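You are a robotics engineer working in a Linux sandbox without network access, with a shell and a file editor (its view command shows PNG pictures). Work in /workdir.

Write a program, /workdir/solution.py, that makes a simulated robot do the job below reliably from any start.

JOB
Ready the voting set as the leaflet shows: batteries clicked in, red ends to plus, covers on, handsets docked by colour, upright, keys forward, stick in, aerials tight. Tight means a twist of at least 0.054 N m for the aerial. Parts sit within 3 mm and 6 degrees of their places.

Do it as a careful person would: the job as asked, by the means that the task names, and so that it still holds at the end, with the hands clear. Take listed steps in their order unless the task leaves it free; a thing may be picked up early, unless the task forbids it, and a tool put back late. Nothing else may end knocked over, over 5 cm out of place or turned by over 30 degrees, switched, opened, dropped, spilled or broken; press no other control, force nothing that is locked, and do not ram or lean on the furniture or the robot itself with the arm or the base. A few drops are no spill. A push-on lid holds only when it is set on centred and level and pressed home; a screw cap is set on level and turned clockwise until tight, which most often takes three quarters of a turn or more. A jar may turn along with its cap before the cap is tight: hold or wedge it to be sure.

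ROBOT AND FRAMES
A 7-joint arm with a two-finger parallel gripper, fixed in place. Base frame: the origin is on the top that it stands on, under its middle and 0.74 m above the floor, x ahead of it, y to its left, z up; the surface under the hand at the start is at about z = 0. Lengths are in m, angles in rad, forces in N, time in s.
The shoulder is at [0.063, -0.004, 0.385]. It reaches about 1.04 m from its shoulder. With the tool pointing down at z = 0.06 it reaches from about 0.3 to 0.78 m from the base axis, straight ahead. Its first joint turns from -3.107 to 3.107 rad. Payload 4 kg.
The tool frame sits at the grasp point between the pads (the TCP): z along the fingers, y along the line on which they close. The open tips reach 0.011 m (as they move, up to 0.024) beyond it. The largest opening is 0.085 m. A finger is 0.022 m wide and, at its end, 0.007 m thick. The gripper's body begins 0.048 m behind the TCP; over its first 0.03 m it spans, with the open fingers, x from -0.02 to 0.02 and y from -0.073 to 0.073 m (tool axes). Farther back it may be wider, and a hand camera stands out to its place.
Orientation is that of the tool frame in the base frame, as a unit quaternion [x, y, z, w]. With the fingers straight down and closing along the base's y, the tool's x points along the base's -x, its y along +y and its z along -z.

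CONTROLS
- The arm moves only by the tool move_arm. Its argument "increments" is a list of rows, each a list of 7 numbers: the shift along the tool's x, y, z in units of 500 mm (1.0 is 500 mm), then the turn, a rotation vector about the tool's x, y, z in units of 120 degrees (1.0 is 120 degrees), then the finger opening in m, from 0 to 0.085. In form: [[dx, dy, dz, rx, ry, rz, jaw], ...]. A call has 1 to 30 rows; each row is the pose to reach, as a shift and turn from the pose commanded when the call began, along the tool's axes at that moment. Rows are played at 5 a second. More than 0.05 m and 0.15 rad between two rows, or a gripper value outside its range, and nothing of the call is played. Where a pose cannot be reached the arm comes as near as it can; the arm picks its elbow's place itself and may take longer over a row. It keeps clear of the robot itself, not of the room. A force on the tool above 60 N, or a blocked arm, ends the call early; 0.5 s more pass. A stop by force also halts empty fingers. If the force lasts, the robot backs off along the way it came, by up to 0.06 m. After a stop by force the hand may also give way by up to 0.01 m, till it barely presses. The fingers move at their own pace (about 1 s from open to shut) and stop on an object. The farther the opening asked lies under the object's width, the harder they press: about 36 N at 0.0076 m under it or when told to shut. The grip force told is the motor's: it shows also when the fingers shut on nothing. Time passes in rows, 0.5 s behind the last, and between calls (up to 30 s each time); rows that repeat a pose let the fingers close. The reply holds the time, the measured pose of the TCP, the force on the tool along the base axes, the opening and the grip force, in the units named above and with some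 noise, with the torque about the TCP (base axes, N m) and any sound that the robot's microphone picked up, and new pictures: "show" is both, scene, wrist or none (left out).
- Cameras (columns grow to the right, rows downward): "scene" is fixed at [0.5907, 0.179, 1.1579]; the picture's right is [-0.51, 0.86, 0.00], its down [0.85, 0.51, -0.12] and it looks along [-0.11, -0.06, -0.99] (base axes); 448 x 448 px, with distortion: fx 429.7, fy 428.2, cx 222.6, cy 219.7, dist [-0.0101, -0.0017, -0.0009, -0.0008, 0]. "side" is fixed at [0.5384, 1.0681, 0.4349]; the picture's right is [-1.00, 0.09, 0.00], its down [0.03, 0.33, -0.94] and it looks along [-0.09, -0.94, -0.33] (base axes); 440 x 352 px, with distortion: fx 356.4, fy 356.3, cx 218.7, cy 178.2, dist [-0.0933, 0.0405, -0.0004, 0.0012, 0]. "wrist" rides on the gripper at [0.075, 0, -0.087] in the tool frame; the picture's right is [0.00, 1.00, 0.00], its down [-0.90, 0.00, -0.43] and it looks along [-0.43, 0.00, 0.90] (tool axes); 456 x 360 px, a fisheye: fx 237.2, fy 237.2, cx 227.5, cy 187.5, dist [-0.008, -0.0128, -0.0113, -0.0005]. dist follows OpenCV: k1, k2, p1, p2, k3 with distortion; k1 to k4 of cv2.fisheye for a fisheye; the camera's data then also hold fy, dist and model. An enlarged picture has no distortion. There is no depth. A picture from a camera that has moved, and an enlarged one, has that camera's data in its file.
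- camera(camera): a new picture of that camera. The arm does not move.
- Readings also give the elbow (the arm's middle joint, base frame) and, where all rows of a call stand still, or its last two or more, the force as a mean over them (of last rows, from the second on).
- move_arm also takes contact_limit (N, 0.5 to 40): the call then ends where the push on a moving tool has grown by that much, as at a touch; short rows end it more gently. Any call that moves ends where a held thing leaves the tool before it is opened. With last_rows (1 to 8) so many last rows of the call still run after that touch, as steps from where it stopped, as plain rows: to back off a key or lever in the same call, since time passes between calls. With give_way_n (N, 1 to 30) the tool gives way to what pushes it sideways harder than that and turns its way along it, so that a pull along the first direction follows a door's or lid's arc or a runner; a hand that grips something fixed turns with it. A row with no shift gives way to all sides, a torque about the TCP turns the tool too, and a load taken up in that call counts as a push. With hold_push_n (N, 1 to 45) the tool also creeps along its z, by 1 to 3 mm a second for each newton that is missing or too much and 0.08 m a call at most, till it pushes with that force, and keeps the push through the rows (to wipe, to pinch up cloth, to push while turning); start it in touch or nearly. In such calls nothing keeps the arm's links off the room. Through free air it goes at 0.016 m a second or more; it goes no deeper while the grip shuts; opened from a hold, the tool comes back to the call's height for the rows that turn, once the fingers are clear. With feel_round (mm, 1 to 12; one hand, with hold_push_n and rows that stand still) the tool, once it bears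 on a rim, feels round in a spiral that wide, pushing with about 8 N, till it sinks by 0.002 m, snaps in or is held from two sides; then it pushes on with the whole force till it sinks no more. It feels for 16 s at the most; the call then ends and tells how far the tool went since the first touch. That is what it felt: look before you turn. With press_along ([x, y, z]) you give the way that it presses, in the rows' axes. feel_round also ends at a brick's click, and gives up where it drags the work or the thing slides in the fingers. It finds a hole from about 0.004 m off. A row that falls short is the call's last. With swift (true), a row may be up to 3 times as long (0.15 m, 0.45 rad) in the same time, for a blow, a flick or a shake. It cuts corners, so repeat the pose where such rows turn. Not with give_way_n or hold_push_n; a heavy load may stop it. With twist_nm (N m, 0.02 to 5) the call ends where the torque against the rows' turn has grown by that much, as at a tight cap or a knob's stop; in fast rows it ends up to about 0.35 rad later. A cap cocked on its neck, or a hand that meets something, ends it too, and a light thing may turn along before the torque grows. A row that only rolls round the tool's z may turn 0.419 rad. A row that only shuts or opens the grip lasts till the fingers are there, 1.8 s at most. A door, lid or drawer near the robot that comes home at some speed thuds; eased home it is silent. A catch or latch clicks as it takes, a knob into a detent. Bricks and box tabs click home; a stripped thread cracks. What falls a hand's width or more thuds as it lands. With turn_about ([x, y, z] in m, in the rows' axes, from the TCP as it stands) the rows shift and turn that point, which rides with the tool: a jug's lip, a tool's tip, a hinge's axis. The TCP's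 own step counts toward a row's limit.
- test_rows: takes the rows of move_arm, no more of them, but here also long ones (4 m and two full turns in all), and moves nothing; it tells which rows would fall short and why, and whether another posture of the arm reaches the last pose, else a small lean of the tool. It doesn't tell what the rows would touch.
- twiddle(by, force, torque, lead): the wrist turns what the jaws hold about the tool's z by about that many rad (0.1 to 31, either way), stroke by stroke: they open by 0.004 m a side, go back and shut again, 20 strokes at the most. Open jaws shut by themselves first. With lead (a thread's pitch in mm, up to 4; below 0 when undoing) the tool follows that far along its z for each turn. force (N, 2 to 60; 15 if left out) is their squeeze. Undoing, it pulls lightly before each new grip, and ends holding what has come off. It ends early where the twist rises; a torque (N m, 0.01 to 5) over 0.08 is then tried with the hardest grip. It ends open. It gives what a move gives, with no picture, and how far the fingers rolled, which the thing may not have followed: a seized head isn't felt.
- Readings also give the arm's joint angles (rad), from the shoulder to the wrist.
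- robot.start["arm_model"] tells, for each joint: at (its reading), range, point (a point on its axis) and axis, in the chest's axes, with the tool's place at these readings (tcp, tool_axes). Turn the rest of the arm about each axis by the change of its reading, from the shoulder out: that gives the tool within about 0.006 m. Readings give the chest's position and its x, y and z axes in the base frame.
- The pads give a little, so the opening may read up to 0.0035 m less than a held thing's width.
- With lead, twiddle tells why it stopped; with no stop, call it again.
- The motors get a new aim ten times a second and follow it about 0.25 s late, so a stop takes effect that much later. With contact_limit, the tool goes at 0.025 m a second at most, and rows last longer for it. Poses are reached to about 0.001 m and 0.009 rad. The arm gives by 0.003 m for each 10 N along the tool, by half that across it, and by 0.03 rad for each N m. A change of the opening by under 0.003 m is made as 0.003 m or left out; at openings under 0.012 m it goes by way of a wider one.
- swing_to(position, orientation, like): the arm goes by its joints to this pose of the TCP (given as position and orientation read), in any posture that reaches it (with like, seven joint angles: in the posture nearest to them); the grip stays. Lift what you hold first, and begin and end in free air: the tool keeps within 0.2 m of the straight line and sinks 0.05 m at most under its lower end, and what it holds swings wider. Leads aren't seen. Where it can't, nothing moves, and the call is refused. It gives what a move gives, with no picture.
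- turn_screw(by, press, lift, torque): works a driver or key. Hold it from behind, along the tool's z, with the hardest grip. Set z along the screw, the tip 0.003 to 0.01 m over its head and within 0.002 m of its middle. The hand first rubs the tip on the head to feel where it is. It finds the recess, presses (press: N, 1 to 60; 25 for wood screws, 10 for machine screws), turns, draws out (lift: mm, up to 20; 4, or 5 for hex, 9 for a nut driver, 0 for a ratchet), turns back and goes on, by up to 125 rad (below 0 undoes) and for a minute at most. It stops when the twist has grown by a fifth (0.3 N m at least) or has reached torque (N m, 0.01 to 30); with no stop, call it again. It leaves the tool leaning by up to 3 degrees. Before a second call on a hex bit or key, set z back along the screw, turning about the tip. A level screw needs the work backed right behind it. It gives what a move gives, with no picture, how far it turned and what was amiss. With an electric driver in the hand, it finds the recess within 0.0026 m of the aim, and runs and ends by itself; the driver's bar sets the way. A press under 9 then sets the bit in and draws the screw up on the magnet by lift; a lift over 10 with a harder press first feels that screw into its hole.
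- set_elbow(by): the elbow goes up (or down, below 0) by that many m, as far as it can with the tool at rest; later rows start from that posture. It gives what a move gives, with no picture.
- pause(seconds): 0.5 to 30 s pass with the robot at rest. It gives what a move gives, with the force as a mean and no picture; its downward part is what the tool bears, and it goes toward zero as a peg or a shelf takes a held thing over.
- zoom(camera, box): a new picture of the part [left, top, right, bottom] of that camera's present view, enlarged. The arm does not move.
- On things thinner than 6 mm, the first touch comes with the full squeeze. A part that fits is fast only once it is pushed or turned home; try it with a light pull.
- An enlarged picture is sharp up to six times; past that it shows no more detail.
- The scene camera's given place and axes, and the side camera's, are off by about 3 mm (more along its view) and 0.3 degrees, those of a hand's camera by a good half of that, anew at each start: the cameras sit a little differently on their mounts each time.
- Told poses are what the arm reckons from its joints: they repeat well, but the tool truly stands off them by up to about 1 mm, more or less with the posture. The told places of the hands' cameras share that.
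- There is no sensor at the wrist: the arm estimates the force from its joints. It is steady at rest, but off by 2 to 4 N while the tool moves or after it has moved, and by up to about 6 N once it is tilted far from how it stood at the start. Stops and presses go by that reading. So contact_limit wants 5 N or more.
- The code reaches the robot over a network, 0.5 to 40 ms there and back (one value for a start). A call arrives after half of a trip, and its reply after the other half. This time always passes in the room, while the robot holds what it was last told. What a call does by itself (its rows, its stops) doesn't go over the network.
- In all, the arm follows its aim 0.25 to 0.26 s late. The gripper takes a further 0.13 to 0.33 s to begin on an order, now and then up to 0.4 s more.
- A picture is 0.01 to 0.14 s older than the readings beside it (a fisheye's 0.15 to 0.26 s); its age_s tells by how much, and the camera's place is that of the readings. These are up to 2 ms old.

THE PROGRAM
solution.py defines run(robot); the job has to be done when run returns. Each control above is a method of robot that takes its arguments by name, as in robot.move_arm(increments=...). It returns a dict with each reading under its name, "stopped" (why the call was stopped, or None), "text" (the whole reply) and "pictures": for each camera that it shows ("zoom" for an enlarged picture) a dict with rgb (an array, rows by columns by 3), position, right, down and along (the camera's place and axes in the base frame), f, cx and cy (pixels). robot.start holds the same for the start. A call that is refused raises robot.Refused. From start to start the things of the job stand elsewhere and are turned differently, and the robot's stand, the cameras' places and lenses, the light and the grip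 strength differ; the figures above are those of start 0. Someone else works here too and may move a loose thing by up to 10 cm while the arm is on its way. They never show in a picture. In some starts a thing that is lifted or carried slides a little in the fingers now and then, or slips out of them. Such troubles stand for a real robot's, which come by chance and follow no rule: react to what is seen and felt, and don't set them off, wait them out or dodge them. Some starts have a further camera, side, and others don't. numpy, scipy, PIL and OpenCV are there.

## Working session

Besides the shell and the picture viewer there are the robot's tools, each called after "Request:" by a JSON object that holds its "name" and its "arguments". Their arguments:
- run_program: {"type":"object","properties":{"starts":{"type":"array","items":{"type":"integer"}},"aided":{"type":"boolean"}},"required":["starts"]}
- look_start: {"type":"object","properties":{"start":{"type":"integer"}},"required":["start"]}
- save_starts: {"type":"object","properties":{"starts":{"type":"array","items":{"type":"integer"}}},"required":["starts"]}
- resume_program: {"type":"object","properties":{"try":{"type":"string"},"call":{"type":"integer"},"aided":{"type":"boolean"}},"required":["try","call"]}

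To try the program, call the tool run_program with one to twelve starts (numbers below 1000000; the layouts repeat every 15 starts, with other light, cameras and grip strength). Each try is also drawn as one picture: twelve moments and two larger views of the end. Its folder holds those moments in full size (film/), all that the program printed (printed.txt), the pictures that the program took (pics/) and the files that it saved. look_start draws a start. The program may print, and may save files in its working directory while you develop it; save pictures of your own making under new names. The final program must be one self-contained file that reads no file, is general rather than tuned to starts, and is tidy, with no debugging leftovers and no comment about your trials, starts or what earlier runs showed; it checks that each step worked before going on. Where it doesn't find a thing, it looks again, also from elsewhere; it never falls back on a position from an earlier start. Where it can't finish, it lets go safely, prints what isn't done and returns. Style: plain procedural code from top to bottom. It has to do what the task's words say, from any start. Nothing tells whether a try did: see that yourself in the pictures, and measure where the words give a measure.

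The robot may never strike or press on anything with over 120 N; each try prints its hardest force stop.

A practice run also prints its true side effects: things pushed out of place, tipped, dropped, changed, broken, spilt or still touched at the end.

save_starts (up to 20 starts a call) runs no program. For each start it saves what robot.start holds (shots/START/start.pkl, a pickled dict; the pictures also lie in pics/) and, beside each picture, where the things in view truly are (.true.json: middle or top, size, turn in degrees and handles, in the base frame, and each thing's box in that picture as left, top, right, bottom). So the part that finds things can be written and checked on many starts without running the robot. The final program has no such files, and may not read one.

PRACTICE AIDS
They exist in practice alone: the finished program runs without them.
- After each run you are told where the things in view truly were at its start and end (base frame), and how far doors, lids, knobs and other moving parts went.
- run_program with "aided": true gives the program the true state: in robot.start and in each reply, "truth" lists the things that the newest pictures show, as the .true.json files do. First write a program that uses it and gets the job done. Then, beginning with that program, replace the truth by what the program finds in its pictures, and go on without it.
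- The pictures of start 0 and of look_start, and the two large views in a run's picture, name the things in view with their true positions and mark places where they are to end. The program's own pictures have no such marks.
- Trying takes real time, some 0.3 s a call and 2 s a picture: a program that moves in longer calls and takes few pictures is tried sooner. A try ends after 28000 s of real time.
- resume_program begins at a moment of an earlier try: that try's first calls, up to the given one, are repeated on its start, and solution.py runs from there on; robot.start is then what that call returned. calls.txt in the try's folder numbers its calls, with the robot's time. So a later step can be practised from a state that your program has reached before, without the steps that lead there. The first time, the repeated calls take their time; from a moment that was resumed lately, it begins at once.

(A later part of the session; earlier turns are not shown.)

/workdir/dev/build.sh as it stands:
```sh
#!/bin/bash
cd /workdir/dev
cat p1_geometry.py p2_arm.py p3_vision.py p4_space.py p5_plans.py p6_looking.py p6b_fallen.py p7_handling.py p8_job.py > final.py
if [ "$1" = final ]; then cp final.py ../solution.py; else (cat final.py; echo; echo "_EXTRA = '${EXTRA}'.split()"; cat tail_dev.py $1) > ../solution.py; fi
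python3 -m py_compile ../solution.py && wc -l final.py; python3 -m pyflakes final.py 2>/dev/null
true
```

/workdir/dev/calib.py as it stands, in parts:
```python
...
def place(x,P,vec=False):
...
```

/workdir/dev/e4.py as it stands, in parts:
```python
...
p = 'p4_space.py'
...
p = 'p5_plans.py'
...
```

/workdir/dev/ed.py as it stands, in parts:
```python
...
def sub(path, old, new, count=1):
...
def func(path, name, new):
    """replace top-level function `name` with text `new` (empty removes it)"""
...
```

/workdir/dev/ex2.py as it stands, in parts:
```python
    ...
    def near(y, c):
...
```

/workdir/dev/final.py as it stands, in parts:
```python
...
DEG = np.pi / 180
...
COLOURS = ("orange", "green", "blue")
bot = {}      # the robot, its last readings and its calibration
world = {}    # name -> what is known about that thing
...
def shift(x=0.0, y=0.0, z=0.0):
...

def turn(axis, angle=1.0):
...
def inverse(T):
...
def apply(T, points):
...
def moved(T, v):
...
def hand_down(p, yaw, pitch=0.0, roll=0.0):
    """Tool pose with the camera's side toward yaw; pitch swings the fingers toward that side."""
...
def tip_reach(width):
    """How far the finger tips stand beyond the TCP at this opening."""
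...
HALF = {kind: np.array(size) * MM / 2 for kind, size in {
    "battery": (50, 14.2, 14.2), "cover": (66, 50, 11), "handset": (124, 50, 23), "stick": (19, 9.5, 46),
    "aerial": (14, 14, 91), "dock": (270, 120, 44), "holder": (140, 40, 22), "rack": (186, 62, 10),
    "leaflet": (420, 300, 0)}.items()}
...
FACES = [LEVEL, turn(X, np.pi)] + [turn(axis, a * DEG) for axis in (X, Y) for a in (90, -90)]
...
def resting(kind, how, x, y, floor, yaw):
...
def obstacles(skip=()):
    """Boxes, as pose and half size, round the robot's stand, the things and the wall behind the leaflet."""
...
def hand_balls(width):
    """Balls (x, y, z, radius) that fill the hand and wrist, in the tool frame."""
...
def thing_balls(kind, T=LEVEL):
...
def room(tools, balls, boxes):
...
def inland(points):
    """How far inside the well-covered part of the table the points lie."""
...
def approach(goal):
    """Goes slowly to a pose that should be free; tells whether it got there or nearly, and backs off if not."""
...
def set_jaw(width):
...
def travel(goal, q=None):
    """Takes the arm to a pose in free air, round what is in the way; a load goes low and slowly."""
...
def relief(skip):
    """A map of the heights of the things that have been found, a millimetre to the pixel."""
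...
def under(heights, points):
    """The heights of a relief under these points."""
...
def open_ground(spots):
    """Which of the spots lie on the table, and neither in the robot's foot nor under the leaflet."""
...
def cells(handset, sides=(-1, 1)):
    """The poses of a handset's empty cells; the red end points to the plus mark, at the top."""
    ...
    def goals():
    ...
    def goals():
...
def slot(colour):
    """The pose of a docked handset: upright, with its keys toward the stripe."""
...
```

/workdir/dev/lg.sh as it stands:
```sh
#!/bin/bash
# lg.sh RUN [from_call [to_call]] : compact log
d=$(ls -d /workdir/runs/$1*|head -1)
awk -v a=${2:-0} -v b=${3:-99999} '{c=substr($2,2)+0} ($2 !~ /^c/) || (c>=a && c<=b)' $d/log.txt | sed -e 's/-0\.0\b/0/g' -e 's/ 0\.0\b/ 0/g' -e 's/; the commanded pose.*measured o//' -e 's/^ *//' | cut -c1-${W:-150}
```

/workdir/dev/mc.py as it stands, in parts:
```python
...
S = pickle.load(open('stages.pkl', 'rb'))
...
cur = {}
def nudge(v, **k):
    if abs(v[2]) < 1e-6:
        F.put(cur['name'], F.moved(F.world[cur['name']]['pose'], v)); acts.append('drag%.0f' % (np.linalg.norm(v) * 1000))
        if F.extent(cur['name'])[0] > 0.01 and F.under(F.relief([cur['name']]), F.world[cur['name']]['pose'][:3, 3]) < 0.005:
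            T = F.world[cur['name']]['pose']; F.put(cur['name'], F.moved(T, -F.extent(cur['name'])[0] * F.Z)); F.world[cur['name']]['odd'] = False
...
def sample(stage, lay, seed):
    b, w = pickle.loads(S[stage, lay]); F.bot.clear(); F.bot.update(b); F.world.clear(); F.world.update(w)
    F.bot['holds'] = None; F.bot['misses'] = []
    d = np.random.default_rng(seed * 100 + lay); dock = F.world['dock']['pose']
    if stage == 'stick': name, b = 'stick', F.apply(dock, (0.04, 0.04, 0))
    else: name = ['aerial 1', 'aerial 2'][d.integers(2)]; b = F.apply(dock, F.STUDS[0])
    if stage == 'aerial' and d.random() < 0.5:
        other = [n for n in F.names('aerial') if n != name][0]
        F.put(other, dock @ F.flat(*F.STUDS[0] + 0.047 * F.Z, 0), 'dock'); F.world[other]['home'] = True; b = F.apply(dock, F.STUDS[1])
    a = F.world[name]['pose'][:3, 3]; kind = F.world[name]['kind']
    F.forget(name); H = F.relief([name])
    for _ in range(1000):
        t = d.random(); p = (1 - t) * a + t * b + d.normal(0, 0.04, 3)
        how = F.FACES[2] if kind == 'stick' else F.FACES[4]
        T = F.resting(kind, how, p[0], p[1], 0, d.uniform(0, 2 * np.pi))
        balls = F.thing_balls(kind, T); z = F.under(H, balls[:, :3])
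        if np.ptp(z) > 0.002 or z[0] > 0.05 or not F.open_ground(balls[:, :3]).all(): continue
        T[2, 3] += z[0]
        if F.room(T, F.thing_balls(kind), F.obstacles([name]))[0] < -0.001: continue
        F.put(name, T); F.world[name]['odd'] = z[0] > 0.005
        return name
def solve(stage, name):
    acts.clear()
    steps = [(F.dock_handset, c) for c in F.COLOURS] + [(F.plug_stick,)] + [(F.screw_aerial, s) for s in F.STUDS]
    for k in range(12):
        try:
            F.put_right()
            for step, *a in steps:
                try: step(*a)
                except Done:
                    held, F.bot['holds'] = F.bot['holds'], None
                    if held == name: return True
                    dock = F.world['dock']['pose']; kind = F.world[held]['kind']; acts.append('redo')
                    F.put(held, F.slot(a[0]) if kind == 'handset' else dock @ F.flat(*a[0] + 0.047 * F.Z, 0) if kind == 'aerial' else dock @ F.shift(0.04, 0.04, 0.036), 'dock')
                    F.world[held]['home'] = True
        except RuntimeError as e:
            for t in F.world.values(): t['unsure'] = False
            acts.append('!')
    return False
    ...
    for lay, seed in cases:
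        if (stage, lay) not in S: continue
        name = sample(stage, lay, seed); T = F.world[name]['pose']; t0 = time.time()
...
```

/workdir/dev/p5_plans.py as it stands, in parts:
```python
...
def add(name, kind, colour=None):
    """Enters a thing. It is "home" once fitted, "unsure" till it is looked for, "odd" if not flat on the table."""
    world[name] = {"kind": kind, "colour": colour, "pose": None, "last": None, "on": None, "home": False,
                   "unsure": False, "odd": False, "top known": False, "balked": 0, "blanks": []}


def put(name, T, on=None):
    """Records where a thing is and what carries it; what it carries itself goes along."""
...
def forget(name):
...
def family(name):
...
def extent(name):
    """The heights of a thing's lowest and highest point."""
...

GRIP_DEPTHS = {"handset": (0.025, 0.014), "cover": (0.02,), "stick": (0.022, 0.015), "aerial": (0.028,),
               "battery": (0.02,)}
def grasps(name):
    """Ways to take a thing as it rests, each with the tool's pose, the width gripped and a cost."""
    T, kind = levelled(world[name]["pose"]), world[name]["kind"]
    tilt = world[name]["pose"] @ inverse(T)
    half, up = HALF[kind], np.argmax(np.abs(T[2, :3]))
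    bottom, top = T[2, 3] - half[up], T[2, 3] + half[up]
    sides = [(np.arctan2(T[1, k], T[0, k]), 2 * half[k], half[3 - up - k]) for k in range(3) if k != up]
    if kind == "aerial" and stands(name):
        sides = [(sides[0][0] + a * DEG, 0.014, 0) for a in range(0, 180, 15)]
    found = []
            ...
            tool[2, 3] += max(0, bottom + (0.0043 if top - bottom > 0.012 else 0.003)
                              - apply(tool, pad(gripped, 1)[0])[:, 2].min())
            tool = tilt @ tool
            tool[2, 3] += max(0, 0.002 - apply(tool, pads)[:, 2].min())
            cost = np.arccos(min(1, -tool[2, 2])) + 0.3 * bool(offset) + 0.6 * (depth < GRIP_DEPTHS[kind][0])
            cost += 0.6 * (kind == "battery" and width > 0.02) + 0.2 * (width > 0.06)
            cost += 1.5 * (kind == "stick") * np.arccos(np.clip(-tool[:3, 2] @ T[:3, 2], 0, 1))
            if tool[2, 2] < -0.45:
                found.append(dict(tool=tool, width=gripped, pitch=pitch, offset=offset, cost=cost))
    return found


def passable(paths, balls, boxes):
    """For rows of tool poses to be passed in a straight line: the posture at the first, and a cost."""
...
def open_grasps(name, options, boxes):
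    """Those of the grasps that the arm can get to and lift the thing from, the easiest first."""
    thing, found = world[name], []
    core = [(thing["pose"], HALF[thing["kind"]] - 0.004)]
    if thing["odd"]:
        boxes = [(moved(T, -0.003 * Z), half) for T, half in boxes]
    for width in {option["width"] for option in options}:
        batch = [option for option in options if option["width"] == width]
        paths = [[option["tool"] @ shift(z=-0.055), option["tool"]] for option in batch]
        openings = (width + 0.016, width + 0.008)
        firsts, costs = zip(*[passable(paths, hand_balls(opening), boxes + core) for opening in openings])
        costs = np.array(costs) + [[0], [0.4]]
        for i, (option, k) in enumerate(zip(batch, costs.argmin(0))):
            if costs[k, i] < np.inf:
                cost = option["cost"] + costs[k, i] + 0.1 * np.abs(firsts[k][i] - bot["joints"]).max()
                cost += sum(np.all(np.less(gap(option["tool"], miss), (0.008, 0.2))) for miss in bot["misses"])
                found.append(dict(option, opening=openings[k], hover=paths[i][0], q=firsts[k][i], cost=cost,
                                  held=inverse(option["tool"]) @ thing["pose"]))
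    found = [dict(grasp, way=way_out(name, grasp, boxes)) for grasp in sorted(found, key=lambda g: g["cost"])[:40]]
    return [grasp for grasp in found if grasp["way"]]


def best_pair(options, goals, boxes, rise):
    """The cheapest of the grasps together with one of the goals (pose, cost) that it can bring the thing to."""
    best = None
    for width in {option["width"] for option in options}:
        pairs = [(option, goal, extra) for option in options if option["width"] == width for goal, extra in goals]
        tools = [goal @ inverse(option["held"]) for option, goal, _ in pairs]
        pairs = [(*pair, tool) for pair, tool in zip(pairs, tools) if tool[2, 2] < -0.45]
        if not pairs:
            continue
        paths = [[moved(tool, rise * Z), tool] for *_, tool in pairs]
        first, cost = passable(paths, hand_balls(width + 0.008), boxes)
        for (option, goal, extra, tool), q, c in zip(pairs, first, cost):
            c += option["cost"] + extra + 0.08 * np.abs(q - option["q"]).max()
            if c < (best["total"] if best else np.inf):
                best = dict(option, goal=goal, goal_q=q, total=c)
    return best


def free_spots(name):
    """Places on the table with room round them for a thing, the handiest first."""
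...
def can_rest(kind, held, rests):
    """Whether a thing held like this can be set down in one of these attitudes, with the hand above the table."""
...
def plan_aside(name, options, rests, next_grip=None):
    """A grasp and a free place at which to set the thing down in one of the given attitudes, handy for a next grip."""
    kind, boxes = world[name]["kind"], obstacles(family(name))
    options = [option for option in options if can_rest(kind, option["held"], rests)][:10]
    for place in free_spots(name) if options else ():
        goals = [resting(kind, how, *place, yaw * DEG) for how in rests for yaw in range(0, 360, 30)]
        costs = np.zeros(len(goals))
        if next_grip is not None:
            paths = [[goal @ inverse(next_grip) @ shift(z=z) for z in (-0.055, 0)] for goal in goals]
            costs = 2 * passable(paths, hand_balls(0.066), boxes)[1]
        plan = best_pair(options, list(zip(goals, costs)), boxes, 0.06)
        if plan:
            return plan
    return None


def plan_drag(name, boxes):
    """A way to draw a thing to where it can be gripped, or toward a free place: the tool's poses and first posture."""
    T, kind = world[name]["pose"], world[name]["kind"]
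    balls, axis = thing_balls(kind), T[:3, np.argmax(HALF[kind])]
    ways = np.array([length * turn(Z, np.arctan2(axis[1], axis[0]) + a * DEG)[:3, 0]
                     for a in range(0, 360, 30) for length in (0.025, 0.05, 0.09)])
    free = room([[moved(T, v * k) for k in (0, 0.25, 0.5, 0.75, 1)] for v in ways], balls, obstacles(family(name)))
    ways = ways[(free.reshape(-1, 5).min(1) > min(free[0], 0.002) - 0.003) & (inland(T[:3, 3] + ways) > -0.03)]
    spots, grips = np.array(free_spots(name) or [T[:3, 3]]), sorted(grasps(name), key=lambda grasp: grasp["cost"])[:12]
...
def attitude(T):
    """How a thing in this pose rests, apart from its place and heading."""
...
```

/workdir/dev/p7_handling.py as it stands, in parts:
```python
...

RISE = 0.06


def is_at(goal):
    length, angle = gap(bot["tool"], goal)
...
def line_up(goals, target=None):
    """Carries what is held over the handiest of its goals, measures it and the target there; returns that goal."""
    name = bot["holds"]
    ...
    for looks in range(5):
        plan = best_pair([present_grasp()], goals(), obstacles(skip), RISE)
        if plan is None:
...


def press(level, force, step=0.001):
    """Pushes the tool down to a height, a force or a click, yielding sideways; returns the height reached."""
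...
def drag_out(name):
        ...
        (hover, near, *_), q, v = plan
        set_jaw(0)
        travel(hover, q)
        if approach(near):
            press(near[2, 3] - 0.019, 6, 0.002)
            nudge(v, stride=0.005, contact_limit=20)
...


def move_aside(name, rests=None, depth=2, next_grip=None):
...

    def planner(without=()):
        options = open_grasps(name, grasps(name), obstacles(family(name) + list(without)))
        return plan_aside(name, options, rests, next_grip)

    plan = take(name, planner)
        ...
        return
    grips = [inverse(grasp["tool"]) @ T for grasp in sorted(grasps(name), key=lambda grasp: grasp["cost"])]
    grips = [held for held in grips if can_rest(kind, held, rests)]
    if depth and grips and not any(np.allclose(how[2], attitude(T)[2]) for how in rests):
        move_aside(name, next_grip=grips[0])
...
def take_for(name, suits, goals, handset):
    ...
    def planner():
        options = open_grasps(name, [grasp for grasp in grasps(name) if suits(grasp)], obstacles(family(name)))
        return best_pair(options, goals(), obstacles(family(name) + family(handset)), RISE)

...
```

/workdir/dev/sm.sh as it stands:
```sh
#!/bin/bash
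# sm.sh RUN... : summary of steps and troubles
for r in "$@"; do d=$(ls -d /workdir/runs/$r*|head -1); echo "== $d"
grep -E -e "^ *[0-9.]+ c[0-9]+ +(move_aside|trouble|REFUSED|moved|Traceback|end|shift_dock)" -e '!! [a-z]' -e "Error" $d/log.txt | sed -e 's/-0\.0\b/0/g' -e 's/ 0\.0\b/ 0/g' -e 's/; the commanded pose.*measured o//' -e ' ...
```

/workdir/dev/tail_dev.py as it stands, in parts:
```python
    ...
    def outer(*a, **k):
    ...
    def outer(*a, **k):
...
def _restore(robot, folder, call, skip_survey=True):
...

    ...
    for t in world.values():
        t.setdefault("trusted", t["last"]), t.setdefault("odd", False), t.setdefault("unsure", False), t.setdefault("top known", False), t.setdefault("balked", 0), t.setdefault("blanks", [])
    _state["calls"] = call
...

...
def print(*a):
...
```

```bash
cd /workdir/dev; cat > e.py <<'E'
from ed import *
sub('p7_handling.py', '''    grips = [held for held in grips if can_rest(kind, held, rests)]
''', '''    grips = [held for held in grips if can_rest(kind, held, rests) and can_rest(kind, held, [attitude(T)])]
''')
func('p5_plans.py', 'plan_drag', '''def drag_cost(name, v):
    """How little a thing would gain from being drawn by v: in ease of gripping, or in nearness to a free place."""
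    thing = world[name]
    end, axis = thing["pose"][:3, 3] + v, thing["pose"][:3, np.argmax(HALF[thing["kind"]])]
    grips = sorted(grasps(name), key=lambda grasp: abs(grasp["pitch"]) + grasp["cost"])[:12]
    paths = [[moved(grasp["tool"], v) @ shift(z=z) for z in (-0.055, 0)] for grasp in grips]
    gripping = passable(paths, hand_balls(grips[0]["width"] + 0.024), obstacles(family(name)))[1].min()
    cost = min(gripping + 12 * np.linalg.norm(v), 5)
    cost += 10 * min((np.linalg.norm(end - place) for place in free_spots(name)), default=0)
    cost += 2 * sum(np.linalg.norm(end - place) < 0.03 for place in thing["drawn from"])
    return cost + 30 * abs(np.cross(v, axis)[2]) * (thing["kind"] in ("battery", "aerial"))


def plan_drag(name, boxes):
    """A way to draw a thing along with closed fingers: the tool's poses, the first posture and the shift."""
    T, kind = world[name]["pose"], world[name]["kind"]
    axis = T[:3, np.argmax(HALF[kind])]
    ways = np.array([length * turn(Z, np.arctan2(axis[1], axis[0]) + a * DEG)[:3, 0]
                     for a in range(0, 360, 30) for length in (0.025, 0.05, 0.09)])
    stops = [[moved(T, v * k) for k in (0, 0.25, 0.5, 0.75, 1)] for v in ways]
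    free = room(stops, thing_balls(kind), obstacles(family(name))).reshape(len(ways), -1)
    ways = ways[(free.min(1) > min(free[0, 0], 0.002) - 0.003) & (inland(T[:3, 3] + ways) > -0.03)]
    dice = np.random.default_rng(0)
    leans = dice.normal(0, (np.pi, 0.4, 0.2), (800, 3))
    points = T[:3, 3] + np.outer(dice.uniform(-0.5, 0.5, 800), axis * HALF[kind].max()) + dice.normal(0, 0.003, (800, 3))
    tools = np.array([hand_down((*point[:2], extent(name)[1]), *lean) @ shift(z=-tip_reach(0))
                      for point, lean in zip(points, leans)])
    effort = passable([[tool @ shift(z=-RISE), moved(tool, 0.004 * Z)] for tool in tools], hand_balls(0), boxes)[1]
    extra = 2 * np.linalg.norm(leans[:, 1:], axis=1) + 60 * np.linalg.norm(points - T[:3, 3], axis=1)
    chosen = np.argsort(effort + extra)[:min(80, np.sum(effort < np.inf))]
    for v in sorted(ways, key=lambda v: drag_cost(name, v)) if len(chosen) else ():
        paths = [[tool @ shift(z=-RISE), moved(tool, 0.004 * Z), moved(tool, v), moved(tool, v) @ shift(z=-RISE)]
                 for tool in tools[chosen]]
        q, cost = passable(paths, hand_balls(0), boxes)
        k = np.argmin(cost + extra[chosen])
        if cost[k] < np.inf:
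            return paths[k], q[k], v
    return None
''')
sub('p7_handling.py', '''        set_jaw(0)
        travel(hover, q)
        if approach(near):
            press(near[2, 3] - 0.019, 6, 0.002)''', '''        world[name]["drawn from"].append(world[name]["pose"][:3, 3])
        set_jaw(0)
        travel(hover, q)
        if approach(near):
            press(near[2, 3] - 0.02, 6, 0.002)''')
sub('p5_plans.py', '"balked": 0, "blanks": []}', '"balked": 0, "blanks": [], "drawn from": []}')
sub('p7_handling.py', '''RISE = 0.06


''', '')
sub('p5_plans.py', '''GRIP_DEPTHS = {''', '''RISE = 0.06
GRIP_DEPTHS = {''')
sub('tail_dev.py', 't.setdefault("blanks", [])', 't.setdefault("blanks", []), t.setdefault("drawn from", [])')
E
python3 e.py; ./build.sh; cat > e2.py <<'E'
from ed import *
sub('mc.py', "    F.bot['holds'] = None; F.bot['misses'] = []\n", """    F.bot['holds'] = None; F.bot['misses'] = []
    for t in F.world.values(): t['drawn from'] = []
    if stage in ('battery', 'cover', 'handset'): return sample2(stage, lay, seed)
""")
sub('mc.py', "b, w = pickle.loads(S[stage, lay]);", "b, w = pickle.loads(S['cover' if stage == 'handset' else stage, lay]);")
sub('mc.py', "        if (stage, lay) not in S: continue", "        if ('cover' if stage == 'handset' else stage, lay) not in S: continue")
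sub('mc.py', "def solve(stage, name):", '''def sample2(stage, lay, seed):
    d = np.random.default_rng(seed * 100 + lay); colour = F.COLOURS[d.integers(3)]; hs = colour + ' handset'
    if stage == 'battery':
        name = 'battery %d' % d.integers(1, 7); b = F.world[hs]['pose'][:3, 3]; hows = [F.LEVEL]
        if d.random() < 0.3: name = hs; b = F.free_spots(hs)[0]; hows = F.FACES[:4]
    elif stage == 'cover':
        name = colour + ' cover'; b = F.world[hs]['pose'][:3, 3]; hows = F.FACES[:2] * 3 + F.FACES[2:]
    else:
        for c in F.COLOURS:
            F.put(c + ' cover', F.world[c + ' handset']['pose'] @ F.shift(0.003, 0, 0.0063), c + ' handset'); F.world[c + ' cover']['home'] = True
        for c in F.COLOURS[:F.COLOURS.index(colour)]:
            F.put(c + ' handset', F.slot(c), 'dock'); F.world[c + ' handset']['home'] = True
        name = hs; b = F.slot(colour)[:3, 3]; hows = F.FACES[:2] * 2 + F.FACES[2:]
    a = F.world[name]['pose'][:3, 3]; kind = F.world[name]['kind']; cur['colour'] = colour
    F.forget(name); H = F.relief(F.family(name))
    for _ in range(1000):
        t = d.random(); p = (1 - t) * a + t * b + d.normal(0, 0.05, 3)
        T = F.resting(kind, hows[d.integers(len(hows))], p[0], p[1], 0, d.uniform(0, 2 * np.pi))
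        balls = F.thing_balls(kind, T); z = F.under(H, balls[:, :3])
        if np.ptp(z) > 0.002 or z[0] > 0.05 or not F.open_ground(balls[:, :3]).all(): continue
        T[2, 3] += z[0]
        if F.room(T, F.thing_balls(kind), F.obstacles(F.family(name)))[0] < -0.001: continue
        F.put(name, T); F.world[name]['odd'] = z[0] > 0.005; F.world[name]['top known'] = False
        return name
def solve(stage, name):''')
sub('mc.py', "    for k in range(12):\n", """    if stage in ('battery', 'cover', 'handset'):
        steps = [(F.fit_battery, c + ' handset', n) for c in F.COLOURS for n in (1, 2)] + [(F.fit_cover, c) for c in F.COLOURS] + steps[:3]
    for k in range(12):
""")
sub('mc.py', "                    if held == name: return True\n", """                    if held == name: return True
                    if step is F.fit_battery:
                        F.put(held, F.cells(a[0])[0][0], a[0]); F.world[held]['home'] = True; continue
                    if step is F.fit_cover:
                        F.put(held, F.world[a[0] + ' handset']['pose'] @ F.shift(0.003, 0, 0.0063), a[0] + ' handset'); F.world[held]['home'] = True; continue
""")
sub('mc.py', "F.world[cur['name']]['pose'][:3, 3]) < 0.005:", "F.apply(F.world[cur['name']]['pose'], F.thing_balls(F.world[cur['name']]['kind'])[:, :3])).max() < 0.005:")
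E
python3 e2.py; (OMP_NUM_THREADS=1 timeout 560 python3 mc.py stick 0 4 > o1.txt 2>&1 &  OMP_NUM_THREADS=1 timeout 560 python3 mc.py aerial 0 4 > o2.txt 2>&1; wait); cat o1.txt o2.txt
```

```text
2472 final.py
5:0 OK [112.   7.  27.] ly -161 ! drag25 ! stic stic 6s
13:0 OK [154. -52. -18.] ly -241 ! drag90 ! aeri stic stic 9s
14:0 OK [145.  53. -17.] ly -104 ! drag50 ! stic stic 6s
0:1 OK [42. 16. 27.] ly -156 ! drag50 ! stic 5s
13:1 OK [29.  6. 27.] ly -143 ! drag50 ! stic stic 4s
2:2 OK [-56. -39.  27.] ly -159 ! drag50 ! 4s
2:3 OK [-124.  -89.  -18.] ly -146 ! drag50 ! stic stic 6s
6:3 OK [154. -14. -18.] ly -158 ! drag50 ! stic stic 6s
stick 56 of 56
5:0 OK [244.  72. -15.] ly -90 aeri redo ! drag25 ! drag25 ! drag25 ! drag25 ! drag90 ! aeri 22s
6:0 OK [150.  52. -15.] ly -93 ! drag25 ! aeri aeri 4s
11:0 OK [218.  75. -15.] ly -123 ! drag50 ! aeri 3s
13:0 OK [-8. 14. 29.] ly -122 ! drag90 ! aeri aeri redo aeri 4s
1:1 OK [247.  49. -15.] ly -164 ! drag25 ! aeri 4s
5:1 OK [10. 13. 29.] ly -158 ! drag90 ! aeri aeri 3s
9:1 OK [-16. -50.  29.] ly -228 ! drag90 ! aeri redo aeri 5s
12:1 OK [168.  -3. -15.] ly -170 ! drag50 ! aeri aeri 6s
14:1 OK [241.  58. -14.] ly -119 ! drag50 ! aeri 3s
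0:2 OK [62.  4. 29.] ly -172 ! drag90 ! aeri aeri redo aeri 4s
1:2 OK [ 24. -47.  29.] ly -220 ! drag50 ! aeri 4s
6:2 OK [159.   3. -15.] ly -143 ! drag25 ! aeri aeri 4s
12:2 OK [170.   4. -15.] ly -163 ! drag50 ! aeri 4s
14:2 OK [126.  71. -14.] ly -84 ! drag25 ! aeri aeri 3s
2:3 OK [-150.   45.  -15.] ly -278 ! drag90 ! aeri 4s
7:3 OK [ 33.  76. -16.] ly -71 aeri redo ! drag50 ! aeri 4s
11:3 OK [-19.   7.  29.] ly -126 ! drag90 ! aeri redo aeri 3s
aerial 56 of 56
```

```bash
cd /workdir/dev; (OMP_NUM_THREADS=1 timeout 570 python3 mc.py battery 0 4 > o1.txt 2>&1 &  OMP_NUM_THREADS=1 timeout 570 python3 mc.py cover 0 5 > o2.txt 2>&1; wait); cat o1.txt o2.txt
```

```text
9:3 OK [481.  67. -10.] ly -26 hand hand ! hand hand hand batt cove hand hand redo hand 10s
battery 60 of 60
6:0 FAIL [ -81. -215.  -16.] ly -353 cove ! cove drag25 ! cove drag50 ! cove drag50 ! cove drag50 ! cove drag50 ! cove drag50 ! cove drag50 ! cove  86s
14:2 OK [-200. -146.    3.] ly -232 cove ! cove drag25 ! cove drag50 ! cove 17s
0:3 FAIL [-161.  -75.    3.] ly -233 cove ! cove drag25 ! cove drag50 ! cove drag50 ! cove drag50 ! cove drag50 ! cove drag50 ! cove drag50 ! cove  75s
2:3 OK [-69. 197.   3.] ly -373 cove ! drag25 ! cove cove 9s
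11:3 OK [-77.  79.   3.] ly -41 ! drag25 ! cove cove 5s
3:4 OK [136. 173. -17.] ly -276 cove cove cove ! cove cove 5s
cover 68 of 70
```

```bash
cd /workdir/dev; (OMP_NUM_THREADS=1 timeout 570 python3 mc.py handset 0 4 > o1.txt 2>&1 &  OMP_NUM_THREADS=1 timeout 570 python3 mc.py handset 4 8 > o2.txt 2>&1; wait); cat o1.txt o2.txt
```

```text
2:0 OK [-18. 109. -10.] ly -271 ! drag25 ! hand 6s
8:0 OK [ -84. -160.   40.] ly -271 hand ! hand hand hand 3s
14:0 OK [  95. -103.   40.] ly -247 hand ! hand drag25 ! hand hand hand 10s
5:1 OK [-103. -150.    3.] ly -315 hand hand ! hand drag25 ! hand hand 10s
6:3 OK [  2. -94.   3.] ly -234 ! drag25 ! hand hand hand 7s
7:3 OK [-76. -81.   3.] ly -188 ! drag25 ! hand hand hand hand 7s
handset 56 of 56
8:5 OK [ -93. -328.   40.] ly -437 hand ! hand hand hand 3s
1:6 FAIL [-161. -133.   40.] ly -273 hand ! hand drag25 ! hand drag50 ! hand drag50 ! hand drag50 ! hand drag50 ! hand drag50 ! hand drag50 ! hand  76s
6:6 OK [ 35. -79.  40.] ly -220 ! drag25 ! hand hand hand 11s
7:6 OK [  13. -126.  -11.] ly -258 ! drag25 ! hand hand hand hand 9s
9:6 OK [302. 185.   3.] ly 59 hand hand hand ! hand drag25 ! hand drag25 ! hand hand hand 21s
handset 55 of 56
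```

```bash
cd /workdir/dev; cat > x.py <<'E'
from mc import *
depth = [0]
_ma = F.move_aside
def ma(name, rests=None, depth_=2, next_grip=None, **k):
    d = k.get('depth', depth_)
    T = F.world[name]['pose']
    print(' ' * depth[0], 'move_aside', name, 'up', np.round(T[2, :3]).astype(int), 'at', np.round(T[:2, 3], 3), 'rests', rests and [np.round(h[2, :3]).astype(int).tolist() for h in rests], 'depth', d, 'grip' if next_grip is not None else '')
    depth[0] += 2
    try: return _ma(name, rests, d, next_grip)
    finally: depth[0] -= 2
F.move_aside = ma
_l = F.lost
def lost(*a): print('LOST', a); raise Done
F.lost = lambda *a: (print('LOST', a), sys.exit())
stage, lay, seed = sys.argv[1].split(':'); name = sample(stage, int(lay), int(seed))
solve(stage, name)
E
for c in cover:6:0 cover:0:3 handset:1:6 handset:8:0 handset:5:1; do python3 x.py $c; done
```

```text
 move_aside green cover up [ 0  0 -1] at [0.382 0.222] rests [[0, 0, 1]] depth 2 
   move_aside green cover up [ 0  0 -1] at [0.382 0.222] rests [[0, 1, 0], [0, -1, 0]] depth 1 
     move_aside green cover up [ 0  0 -1] at [0.382 0.222] rests None depth 2 grip
     move_aside green cover up [ 0  0 -1] at [0.47 0.37] rests [[0, 1, 0], [0, -1, 0]] depth 0 
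LOST ('green cover', 'lies where the hand cannot get at it')
 move_aside orange cover up [0 1 0] at [0.442 0.125] rests [[0, 0, 1]] depth 2 
   move_aside orange cover up [0 1 0] at [0.442 0.125] rests None depth 2 grip
   move_aside orange cover up [0 1 0] at [0.65 0.19] rests [[0, 0, 1]] depth 0 
LOST ('orange cover', 'lies where the hand cannot get at it')
 move_aside orange handset up [-1  0  0] at [0.42  0.148] rests [[0, 0, 1]] depth 2 
   move_aside orange handset up [-1  0  0] at [0.42  0.148] rests None depth 2 grip
   move_aside orange handset up [-1  0  0] at [0.61 0.11] rests [[0, 0, 1]] depth 0 
LOST ('orange handset', 'lies where the hand cannot get at it')
 move_aside blue handset up [1 0 0] at [0.482 0.164] rests [[0, 0, 1]] depth 2 
   move_aside blue handset up [1 0 0] at [0.482 0.164] rests None depth 2 grip
   move_aside blue handset up [1 0 0] at [0.43 0.17] rests [[0, 0, 1]] depth 0 
LOST ('blue handset', 'lies where the hand cannot get at it')
 move_aside orange handset up [0 1 0] at [ 0.479 -0.183] rests [[0, 0, 1]] depth 2 
   move_aside orange handset up [0 1 0] at [ 0.479 -0.183] rests [[1, 0, 0]] depth 1 
   move_aside orange handset up [1 0 0] at [0.47 0.03] rests [[0, 0, 1]] depth 1 
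     move_aside orange handset up [1 0 0] at [0.47 0.03] rests None depth 2 grip
     move_aside orange handset up [1 0 0] at [0.47 0.03] rests [[0, 0, 1]] depth 0 
LOST ('orange handset', 'lies where the hand cannot get at it')
```

```bash
cd /workdir/dev; cat > x.py <<'E'
from mc import *
last = {}
_ma = F.move_aside
def ma(name, rests=None, depth=2, next_grip=None):
    last.update(name=name, rests=rests)
    if next_grip is not None: last['grip'] = next_grip
    return _ma(name, rests, depth, next_grip)
F.move_aside = ma
def lost(*a):
    name, rests = last['name'], last['rests']; T = F.world[name]['pose']; kind = F.world[name]['kind']
    G = F.grasps(name); ok = [g for g in G if F.can_rest(kind, F.inverse(g['tool']) @ T, rests)]
    d = lambda g: (round(g['pitch'] / F.DEG), round(g['width'] * 1000), round(g['offset'] * 1000), float(round(g['cost'], 1)))
    o = F.open_grasps(name, G, F.obstacles(F.family(name))); o2 = F.open_grasps(name, ok, F.obstacles(F.family(name)))
    print(name, len(G), len(ok), 'open', len(o), sum(bool(F.can_rest(kind, g['held'], rests)) for g in o), 'open ok', len(o2), [d(g) for g in o2[:6]], 'plan', F.plan_aside(name, o2, rests) is not None)
    print('  next', [d(g) for g in G if np.allclose(F.inverse(g['tool']) @ T, last['grip'], atol=1e-3)])
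    sys.exit()
F.lost = lost
stage, lay, seed = sys.argv[1].split(':'); name = sample(stage, int(lay), int(seed))
solve(stage, name)
E
for c in cover:6:0 cover:0:3 handset:1:6 handset:8:0 handset:5:1; do python3 x.py $c; done
```

```text
green cover 108 30 open 40 0 open ok 13 [(-30, 66, 0, 1.2), (45, 66, 0, 1.3), (-30, 66, 9, 1.5), (-30, 66, -9, 1.5), (45, 66, 9, 1.5), (45, 66, -9, 1.7)] plan True
  next [(-30, 66, 0, 0.7)]
orange cover 72 3 open 40 0 open ok 2 [(-45, 66, 0, 1.6), (57, 66, 0, 1.9)] plan True
  next [(-45, 66, 0, 1.0)]
orange handset 144 8 open 40 0 open ok 8 [(45, 50, 0, 1.1), (-45, 50, 0, 1.3), (45, 50, 0, 1.7), (-45, 50, 0, 1.8), (-57, 50, 0, 2.0), (57, 50, 0, 2.2)] plan True
  next [(45, 50, 0, 0.8)]
blue handset 144 8 open 40 0 open ok 3 [(45, 50, 0, 1.2), (45, 50, 0, 1.8), (57, 50, 0, 2.7)] plan True
  next [(45, 50, 0, 0.8)]
orange handset 144 8 open 40 0 open ok 4 [(-45, 50, 0, 1.1), (45, 50, 0, 1.3), (-45, 50, 0, 1.7), (45, 50, 0, 1.8)] plan True
  next [(-45, 50, 0, 0.8)]
```

```bash
cd /workdir/dev; cat > e.py <<'E'
from ed import *
sub('p5_plans.py', '''                found.append(dict(tool=tool, width=gripped, pitch=pitch, offset=offset, cost=cost))
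    return found
''', '''                found.append(dict(tool=tool, held=inverse(tool) @ world[name]["pose"], width=gripped, pitch=pitch,
                                  offset=offset, cost=cost))
    return sorted(found, key=lambda grasp: grasp["cost"])
''')
sub('p5_plans.py', '''    """Ways to take a thing as it rests, each with the tool's pose, the width gripped and a cost."""''',
 '''    """Ways to take a thing as it rests, the plainest first: the tool's pose, the thing's pose in it, the width."""''')
sub('p5_plans.py', '''                found.append(dict(option, opening=openings[k], hover=paths[i][0], q=firsts[k][i], cost=cost,
                                  held=inverse(option["tool"]) @ thing["pose"]))''', '''                found.append(dict(option, opening=openings[k], hover=paths[i][0], q=firsts[k][i], cost=cost))''')
sub('p5_plans.py', '''    options = [option for option in options if can_rest(kind, option["held"], rests)][:10]
''', '')
sub('p5_plans.py', 'best_pair(options, list(zip(goals, costs)), boxes, 0.06)', 'best_pair(options[:10], list(zip(goals, costs)), boxes)')
sub('p5_plans.py', 'def best_pair(options, goals, boxes, rise):', 'def best_pair(options, goals, boxes):')
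sub('p5_plans.py', 'moved(tool, rise * Z), tool]', 'moved(tool, RISE * Z), tool]')
sub('p7_handling.py', 'goals(), obstacles(skip), RISE)', 'goals(), obstacles(skip))')
sub('p7_handling.py', 'obstacles(family(name) + family(handset)), RISE)', 'obstacles(family(name) + family(handset)))')
sub('p7_handling.py', '''    def planner(without=()):
        options = open_grasps(name, grasps(name), obstacles(family(name) + list(without)))
        return plan_aside(name, options, rests, next_grip)
''', '''    def fitting():
        return [grasp for grasp in grasps(name) if can_rest(kind, grasp["held"], rests)]

    def planner(without=()):
        return plan_aside(name, open_grasps(name, fitting(), obstacles(family(name) + list(without))), rests, next_grip)
''')
sub('p7_handling.py', '''    grips = [inverse(grasp["tool"]) @ T for grasp in sorted(grasps(name), key=lambda grasp: grasp["cost"])]
    grips = [held for held in grips if can_rest(kind, held, rests) and can_rest(kind, held, [attitude(T)])]
''', '''    grips = [grasp["held"] for grasp in fitting() if can_rest(kind, grasp["held"], [attitude(T)])]
''')
E
python3 e.py; ./build.sh; (OMP_NUM_THREADS=1 timeout 570 python3 mc.py handset 0 10 > o1.txt 2>&1 &  OMP_NUM_THREADS=1 timeout 570 python3 mc.py cover 0 10 > o2.txt 2>&1; wait); cat o1.txt o2.txt
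```

```text
2472 final.py
2:0 OK [-18. 109. -10.] ly -271 ! drag25 ! hand 7s
6:3 OK [  2. -94.   3.] ly -234 ! drag25 ! hand hand hand 7s
7:3 OK [-76. -81.   3.] ly -188 ! drag25 ! hand hand hand hand 6s
6:6 OK [ 35. -79.  40.] ly -220 ! drag25 ! hand hand hand 9s
7:6 OK [  13. -126.  -11.] ly -258 ! drag25 ! hand hand hand 6s
8:8 OK [   1. -123.  -11.] ly -244 ! drag25 ! hand hand hand 6s
handset 140 of 140
2:3 OK [-69. 197.   3.] ly -373 cove ! drag25 ! cove cove 12s
11:3 OK [-77.  79.   3.] ly -41 ! drag25 ! cove cove 5s
3:9 OK [ 382. -108.    3.] ly 56 cove ! drag50 ! cove cove 8s
cover 140 of 140
```

```bash
cd /workdir/dev; cp final.py /tmp/final_mc.py; (OMP_NUM_THREADS=1 nohup sh -c 'python3 mc.py stick 4 14; python3 mc.py aerial 4 14; python3 mc.py battery 4 10' > o1.txt 2>&1 &) ; ./sm.sh 043_start46 | head -40
```

```text
== /workdir/runs/043_start46
57.2 c35 trouble the battery 4 slipped out of the fingers
132.5 c101 moved battery 6 [1.4 -4.9 0 0 0 0.6]
145.5 c112 trouble the battery 6 slipped out of the fingers
225.8 c176 move_aside green handset list
351.6 c273 !! the held thing left the toolne [] z 97.7 F [1.3, 0.1, -2.6] w 0.0061
353.1 c274 trouble the battery 5 slipped out of the fingers
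445.6 c359 trouble the battery 5 did not click in
494.6 c392 move_aside blue handset list
514.8 c407 trouble the blue handset slipped out of the fingers
547.8 c423 move_aside blue handset list
553.8 c427 moved blue handset [61.8 11.1 0 0 0 -0.5]
599.5 c464 moved orange cover [1.7 -3.8 0 0 0 0.2]
609.3 c473 !! the held thing left the toolne [] z 79.4 F [1.0, -0.3, -2.0] w 0.0048
610.8 c474 trouble the battery 3 slipped out of the fingers
616.3 c478 REFUSED swing_to it found no way there; nothing moved
650.5 c494 move_aside battery 1 list
672.3 c508 !! the held thing left the toolne [] z 89.2 F [0.5, -1.1, -2.3] w 0.0051
673.8 c509 trouble the battery 1 slipped out of the fingers
700.4 c526 REFUSED swing_to it found no way there; nothing moved
705.6 c529 move_aside battery 1 list
774.4 c558 trouble the battery 1 does not stay where it was seen
785.5 c566 move_aside battery 1 list
844.4 c596 trouble the battery 1 does not stay where it was seen
854.3 c604 move_aside battery 1 list
913.4 c634 trouble the battery 1 does not stay where it was seen
924.5 c642 move_aside battery 1 list
982.5 c672 trouble the battery 1 does not stay where it was seen
992.4 c680 move_aside battery 1 list
1052.1 c710 trouble the battery 1 does not stay where it was seen
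1063.2 c718 move_aside battery 1 list
1170.0 c803 move_aside battery 3 list
1339.3 c949 !! the held thing left the toolne [] z 99.7 F [2.5, -1.0, -2.8] w 0.0387
1340.8 c950 trouble the green cover slipped out of the fingers
1370.1 c967 move_aside green cover
1380.9 c971 moved blue handset [-0.4 -5.0 0 0 0 0.1]
1457.0 c1040 move_aside blue cover list
1482.0 c1057 trouble the blue cover slipped out of the fingers
1574.5 c1134 move_aside orange handset list
1574.5 c1134 move_aside orange handset
```

```bash
cd /workdir/dev; W=170 ./lg.sh 043_start46 527 600 | head -30; W=170 ./lg.sh 043_start46 716 803 | grep -v -E "low way|followed"| head -40
```

```text
705.6 c529     fallen f049 battery 1 [64.8 204.8 6.9 -101.5 148.7 0] yaw -111 tilt 180 truth ([0.065, 0.206, 0.007], -111.0, 88) 1.5s
705.6 c529   take battery 1 fn
705.6 c529   take battery 3 fn
705.6 c529   take battery 1 fn
705.6 c529   move_aside battery 1 list
705.6 c529    take battery 1 fn
727.5 c534     locate f050 battery 1 d [-0.7 -0.5 0.1 0 0 -0.6] share 0.85 at [65.8 206.6 7.2 0 0 -111.4]
739.3 c540     locate f051 battery 1 d [1.3 0.5 -0.2 0 0 0.1] share 0.94 at [65.2 205.5 7.0 0 0 -111.5]
751.0 c546     locate f052 battery 1 d [-0.6 -0.4 0.1 0 0 -0.4] share 0.86 at [65.8 206.6 7.1 0 0 -111.4]
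762.8 c552     locate f053 battery 1 d [1.3 0.5 -0.2 0 0 0.1] share 0.91 at [65.0 205.6 6.9 0 0 -111.5]
774.4 c558     locate f054 battery 1 d [-0.5 -0.4 0.1 0 0 0.4] share 0.86 at [65.6 206.4 7.0 0 0 -111.4]
774.4 c558     trouble the battery 1 does not stay where it was seen
774.4 c558   survey
785.5 c566    overview f055
785.5 c566   take battery 1 fn
785.5 c566   take battery 3 fn
785.5 c566   take battery 1 fn
785.5 c566   move_aside battery 1 list
785.5 c566    take battery 1 fn
797.4 c572     locate f056 battery 1 d [1.4 0.6 -0.1 0 0 0.1] share 0.92 at [65.0 205.2 6.9 0 0 -111.5]
809.1 c578     locate f057 battery 1 d [-0.7 -0.4 0 0 0 0.2] share 0.85 at [65.7 206.4 7.0 0 0 -111.4]
820.8 c584     locate f058 battery 1 d [1.3 0.6 -0.2 0 0 -0.2] share 0.93 at [65.1 205.0 6.7 0 0 -111.5]
832.5 c590     locate f059 battery 1 d [-0.6 -0.4 0.2 0 0 0.3] share 0.84 at [65.9 206.7 6.9 0 0 -111.4]
844.4 c596     locate f060 battery 1 d [1.4 -0.3 0 0 0 -0.1] share 0.88 at [65.2 205.6 6.9 0 0 -111.5]
844.4 c596     trouble the battery 1 does not stay where it was seen
844.4 c596   survey
1063.2 c718    overview f079
1063.2 c718   take battery 1 fn
1063.2 c718   take battery 3 fn
1063.2 c718   take battery 1 fn
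1063.2 c718   move_aside battery 1 list
1063.2 c718    take battery 1 fn
1076.7 c725     locate f080 battery 1 d [-0.4 -0.3 0 0 0 -0.2] share 0.84 at [65.8 206.2 6.8 0 0 -111.4]
1087.8 c734     -> {pitch=0.995 offset=0.000 width=0.014 opening=0.030 cost=1.450 total=2.274}
1087.8 c734    set_down [590.0 150.0 7.1 0 0 -60.0]
1087.8 c734     line_up fn
1108.2 c743      regard f081 battery 1 d [1.0 0.5 -0.2 0 0.1 0] share 0.80 at [590.9 149.8 67.2 0.2 0 -60.2]
1108.2 c744      -> [590.0 150.0 7.1 0 0 -60.0]
1115.0 c749     press 0.0097 3
1118.0 c753      -> 0.0255
1118.0 c753     let_go
1119.3 c754      -> battery 1
1120.8 c755   take battery 1 fn
1127.5 c761    locate f082 battery 1 d [0 -0.5 0 0 0 0.1] share 0.81 at [590.1 149.4 7.1 0 0 -60.3]
1136.0 c767    -> {pitch=0.000 offset=0.000 width=0.014 opening=0.030 cost=0.002 total=0.042}
1136.0 c767   line_up fn blue handset
1142.5 c771    regard f083 battery 1 d [-0.4 0.4 -0.8 0 -1.1 0.1] share 0.85 at [479.8 411.6 78.7 -0.7 -1.0 -59.7]
1142.5 c773    top lead 0.49
1142.5 c773    locate f084 blue handset d [0.1 0.1 -0.1 0 0 0.1] share 0.91 at [470.9 409.6 11.5 0 0 -60.0]
1142.5 c773    -> [480.2 411.5 19.5 0 0 -60.0]
1142.5 c773   feel_in [480.9 410.2 22.5 -3.7 -6.3 -59.9] 0.0035
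1148.1 c777    press 0.0452 3.5000
1151.7 c782     -> 0.0451
1151.7 c782    -> True
1154.6 c784   press 0.0391 2
1157.5 c788    -> 0.0402
1157.5 c788   let_go 0.0030
1158.4 c789    -> battery 1
1158.4 c789   press_home [0.4783, 0.415, 0.0229] 0.0040
1164.7 c796    press 0.0387 47 0.0030
1167.6 c800     !!  ['heard: snap'] z 42.6 F [0.9, -0.9, 8.4] w 0
1169.1 c802     -> 0.0425
1170.0 c803   take battery 3 fn
1170.0 c803   take battery 3 fn
1170.0 c803   move_aside battery 3 list
1170.0 c803    take battery 3 fn
```

```bash
cd /workdir/dev; W=170 ./lg.sh 043_start46 274 392 | grep -v -E "low way|followed"| head -60
```

```text
353.1 c274    trouble the battery 5 slipped out of the fingers
354.6 c275   survey
363.3 c283    fallen f024 battery 5 [462.5 338.7 7.3 111.8 -53.4 -30.9] yaw -51 tilt 121 truth ([0.458, 0.337, 0.007], -51.0, 73) 1.0s
363.3 c283    overview f025
363.3 c283    examine battery 5
385.0 c292     fallen f026 battery 5 [458.5 336.5 7.3 90.0 -42.0 -38.8] yaw -51 tilt 97 truth ([0.458, 0.337, 0.007], -51.0, 73) 1.6s
385.0 c292   take battery 5 fn
390.3 c297    locate f027 battery 5 d [0.4 0.4 0 0 0 -0.1] share 0.88 at [458.1 337.1 7.1 0 0 -51.3]
401.1 c306    -> {pitch=0.000 offset=0.000 width=0.014 opening=0.030 cost=0.001 total=0.023}
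401.1 c306   line_up fn green handset
403.9 c309    regard f028 battery 5 d [0.6 0.8 -0.2 0 0.9 -0.1] share 0.60 at [377.9 315.3 78.8 0.2 1.0 -61.0]
403.9 c311    top lead 0.69
403.9 c311    locate f029 green handset d [0.5 0.4 -0.1 0 0 -0.2] share 1.00 at [368.2 313.2 11.3 0 0 -61.4]
403.9 c311    -> [377.6 314.9 19.3 0 0 -61.4]
403.9 c311   feel_in [378.3 313.6 22.3 -3.7 -6.3 -61.3] 0.0035
409.8 c315    press 0.0444 3.5000
414.3 c321     -> 0.0435
414.3 c321    -> True
417.1 c323   press 0.0387 2
418.6 c325    -> 0.0402
418.6 c325   let_go 0.0030
420.0 c326    -> battery 5
420.0 c326   press_home [0.3755, 0.3185, 0.0227] 0.0040
425.4 c332    press 0.0386 47 0.0030
444.6 c358     -> 0.0396
445.6 c359   trouble the battery 5 did not click in
445.6 c359   survey
454.3 c367    fallen f030 battery 5 [367.2 315.5 15.3 -81.3 48.5 -48.8] yaw -62 tilt 91 truth ([0.362, 0.312, 0.016], -62.0, 5) 1.0s
454.3 c367    overview f031
454.3 c367    examine battery 5
476.1 c376     fallen f032 battery 5 [363.2 311.7 15.6 -153.2 91.4 1.3] yaw -62 tilt 178 truth ([0.362, 0.312, 0.016], -62.0, 5) 1.7s
484.4 c381   top lead nan
484.4 c381   locate f033 green handset d [0.3 -0.3 -0.3 0 0 0] share 1.00 at [354.3 310.5 11.2 0 0 -61.2]
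484.4 c381   press_home [0.3637, 0.3122, 0.0226] 0.0040
490.1 c386    press 0.0385 47 0.0030
492.3 c389     !!  ['heard: snap'] z 43.5 F [-0.3, -0.4, 4.0] w 0
493.7 c391     -> 0.0426
494.6 c392   move_aside blue handset list
494.6 c392    take blue handset fn
```

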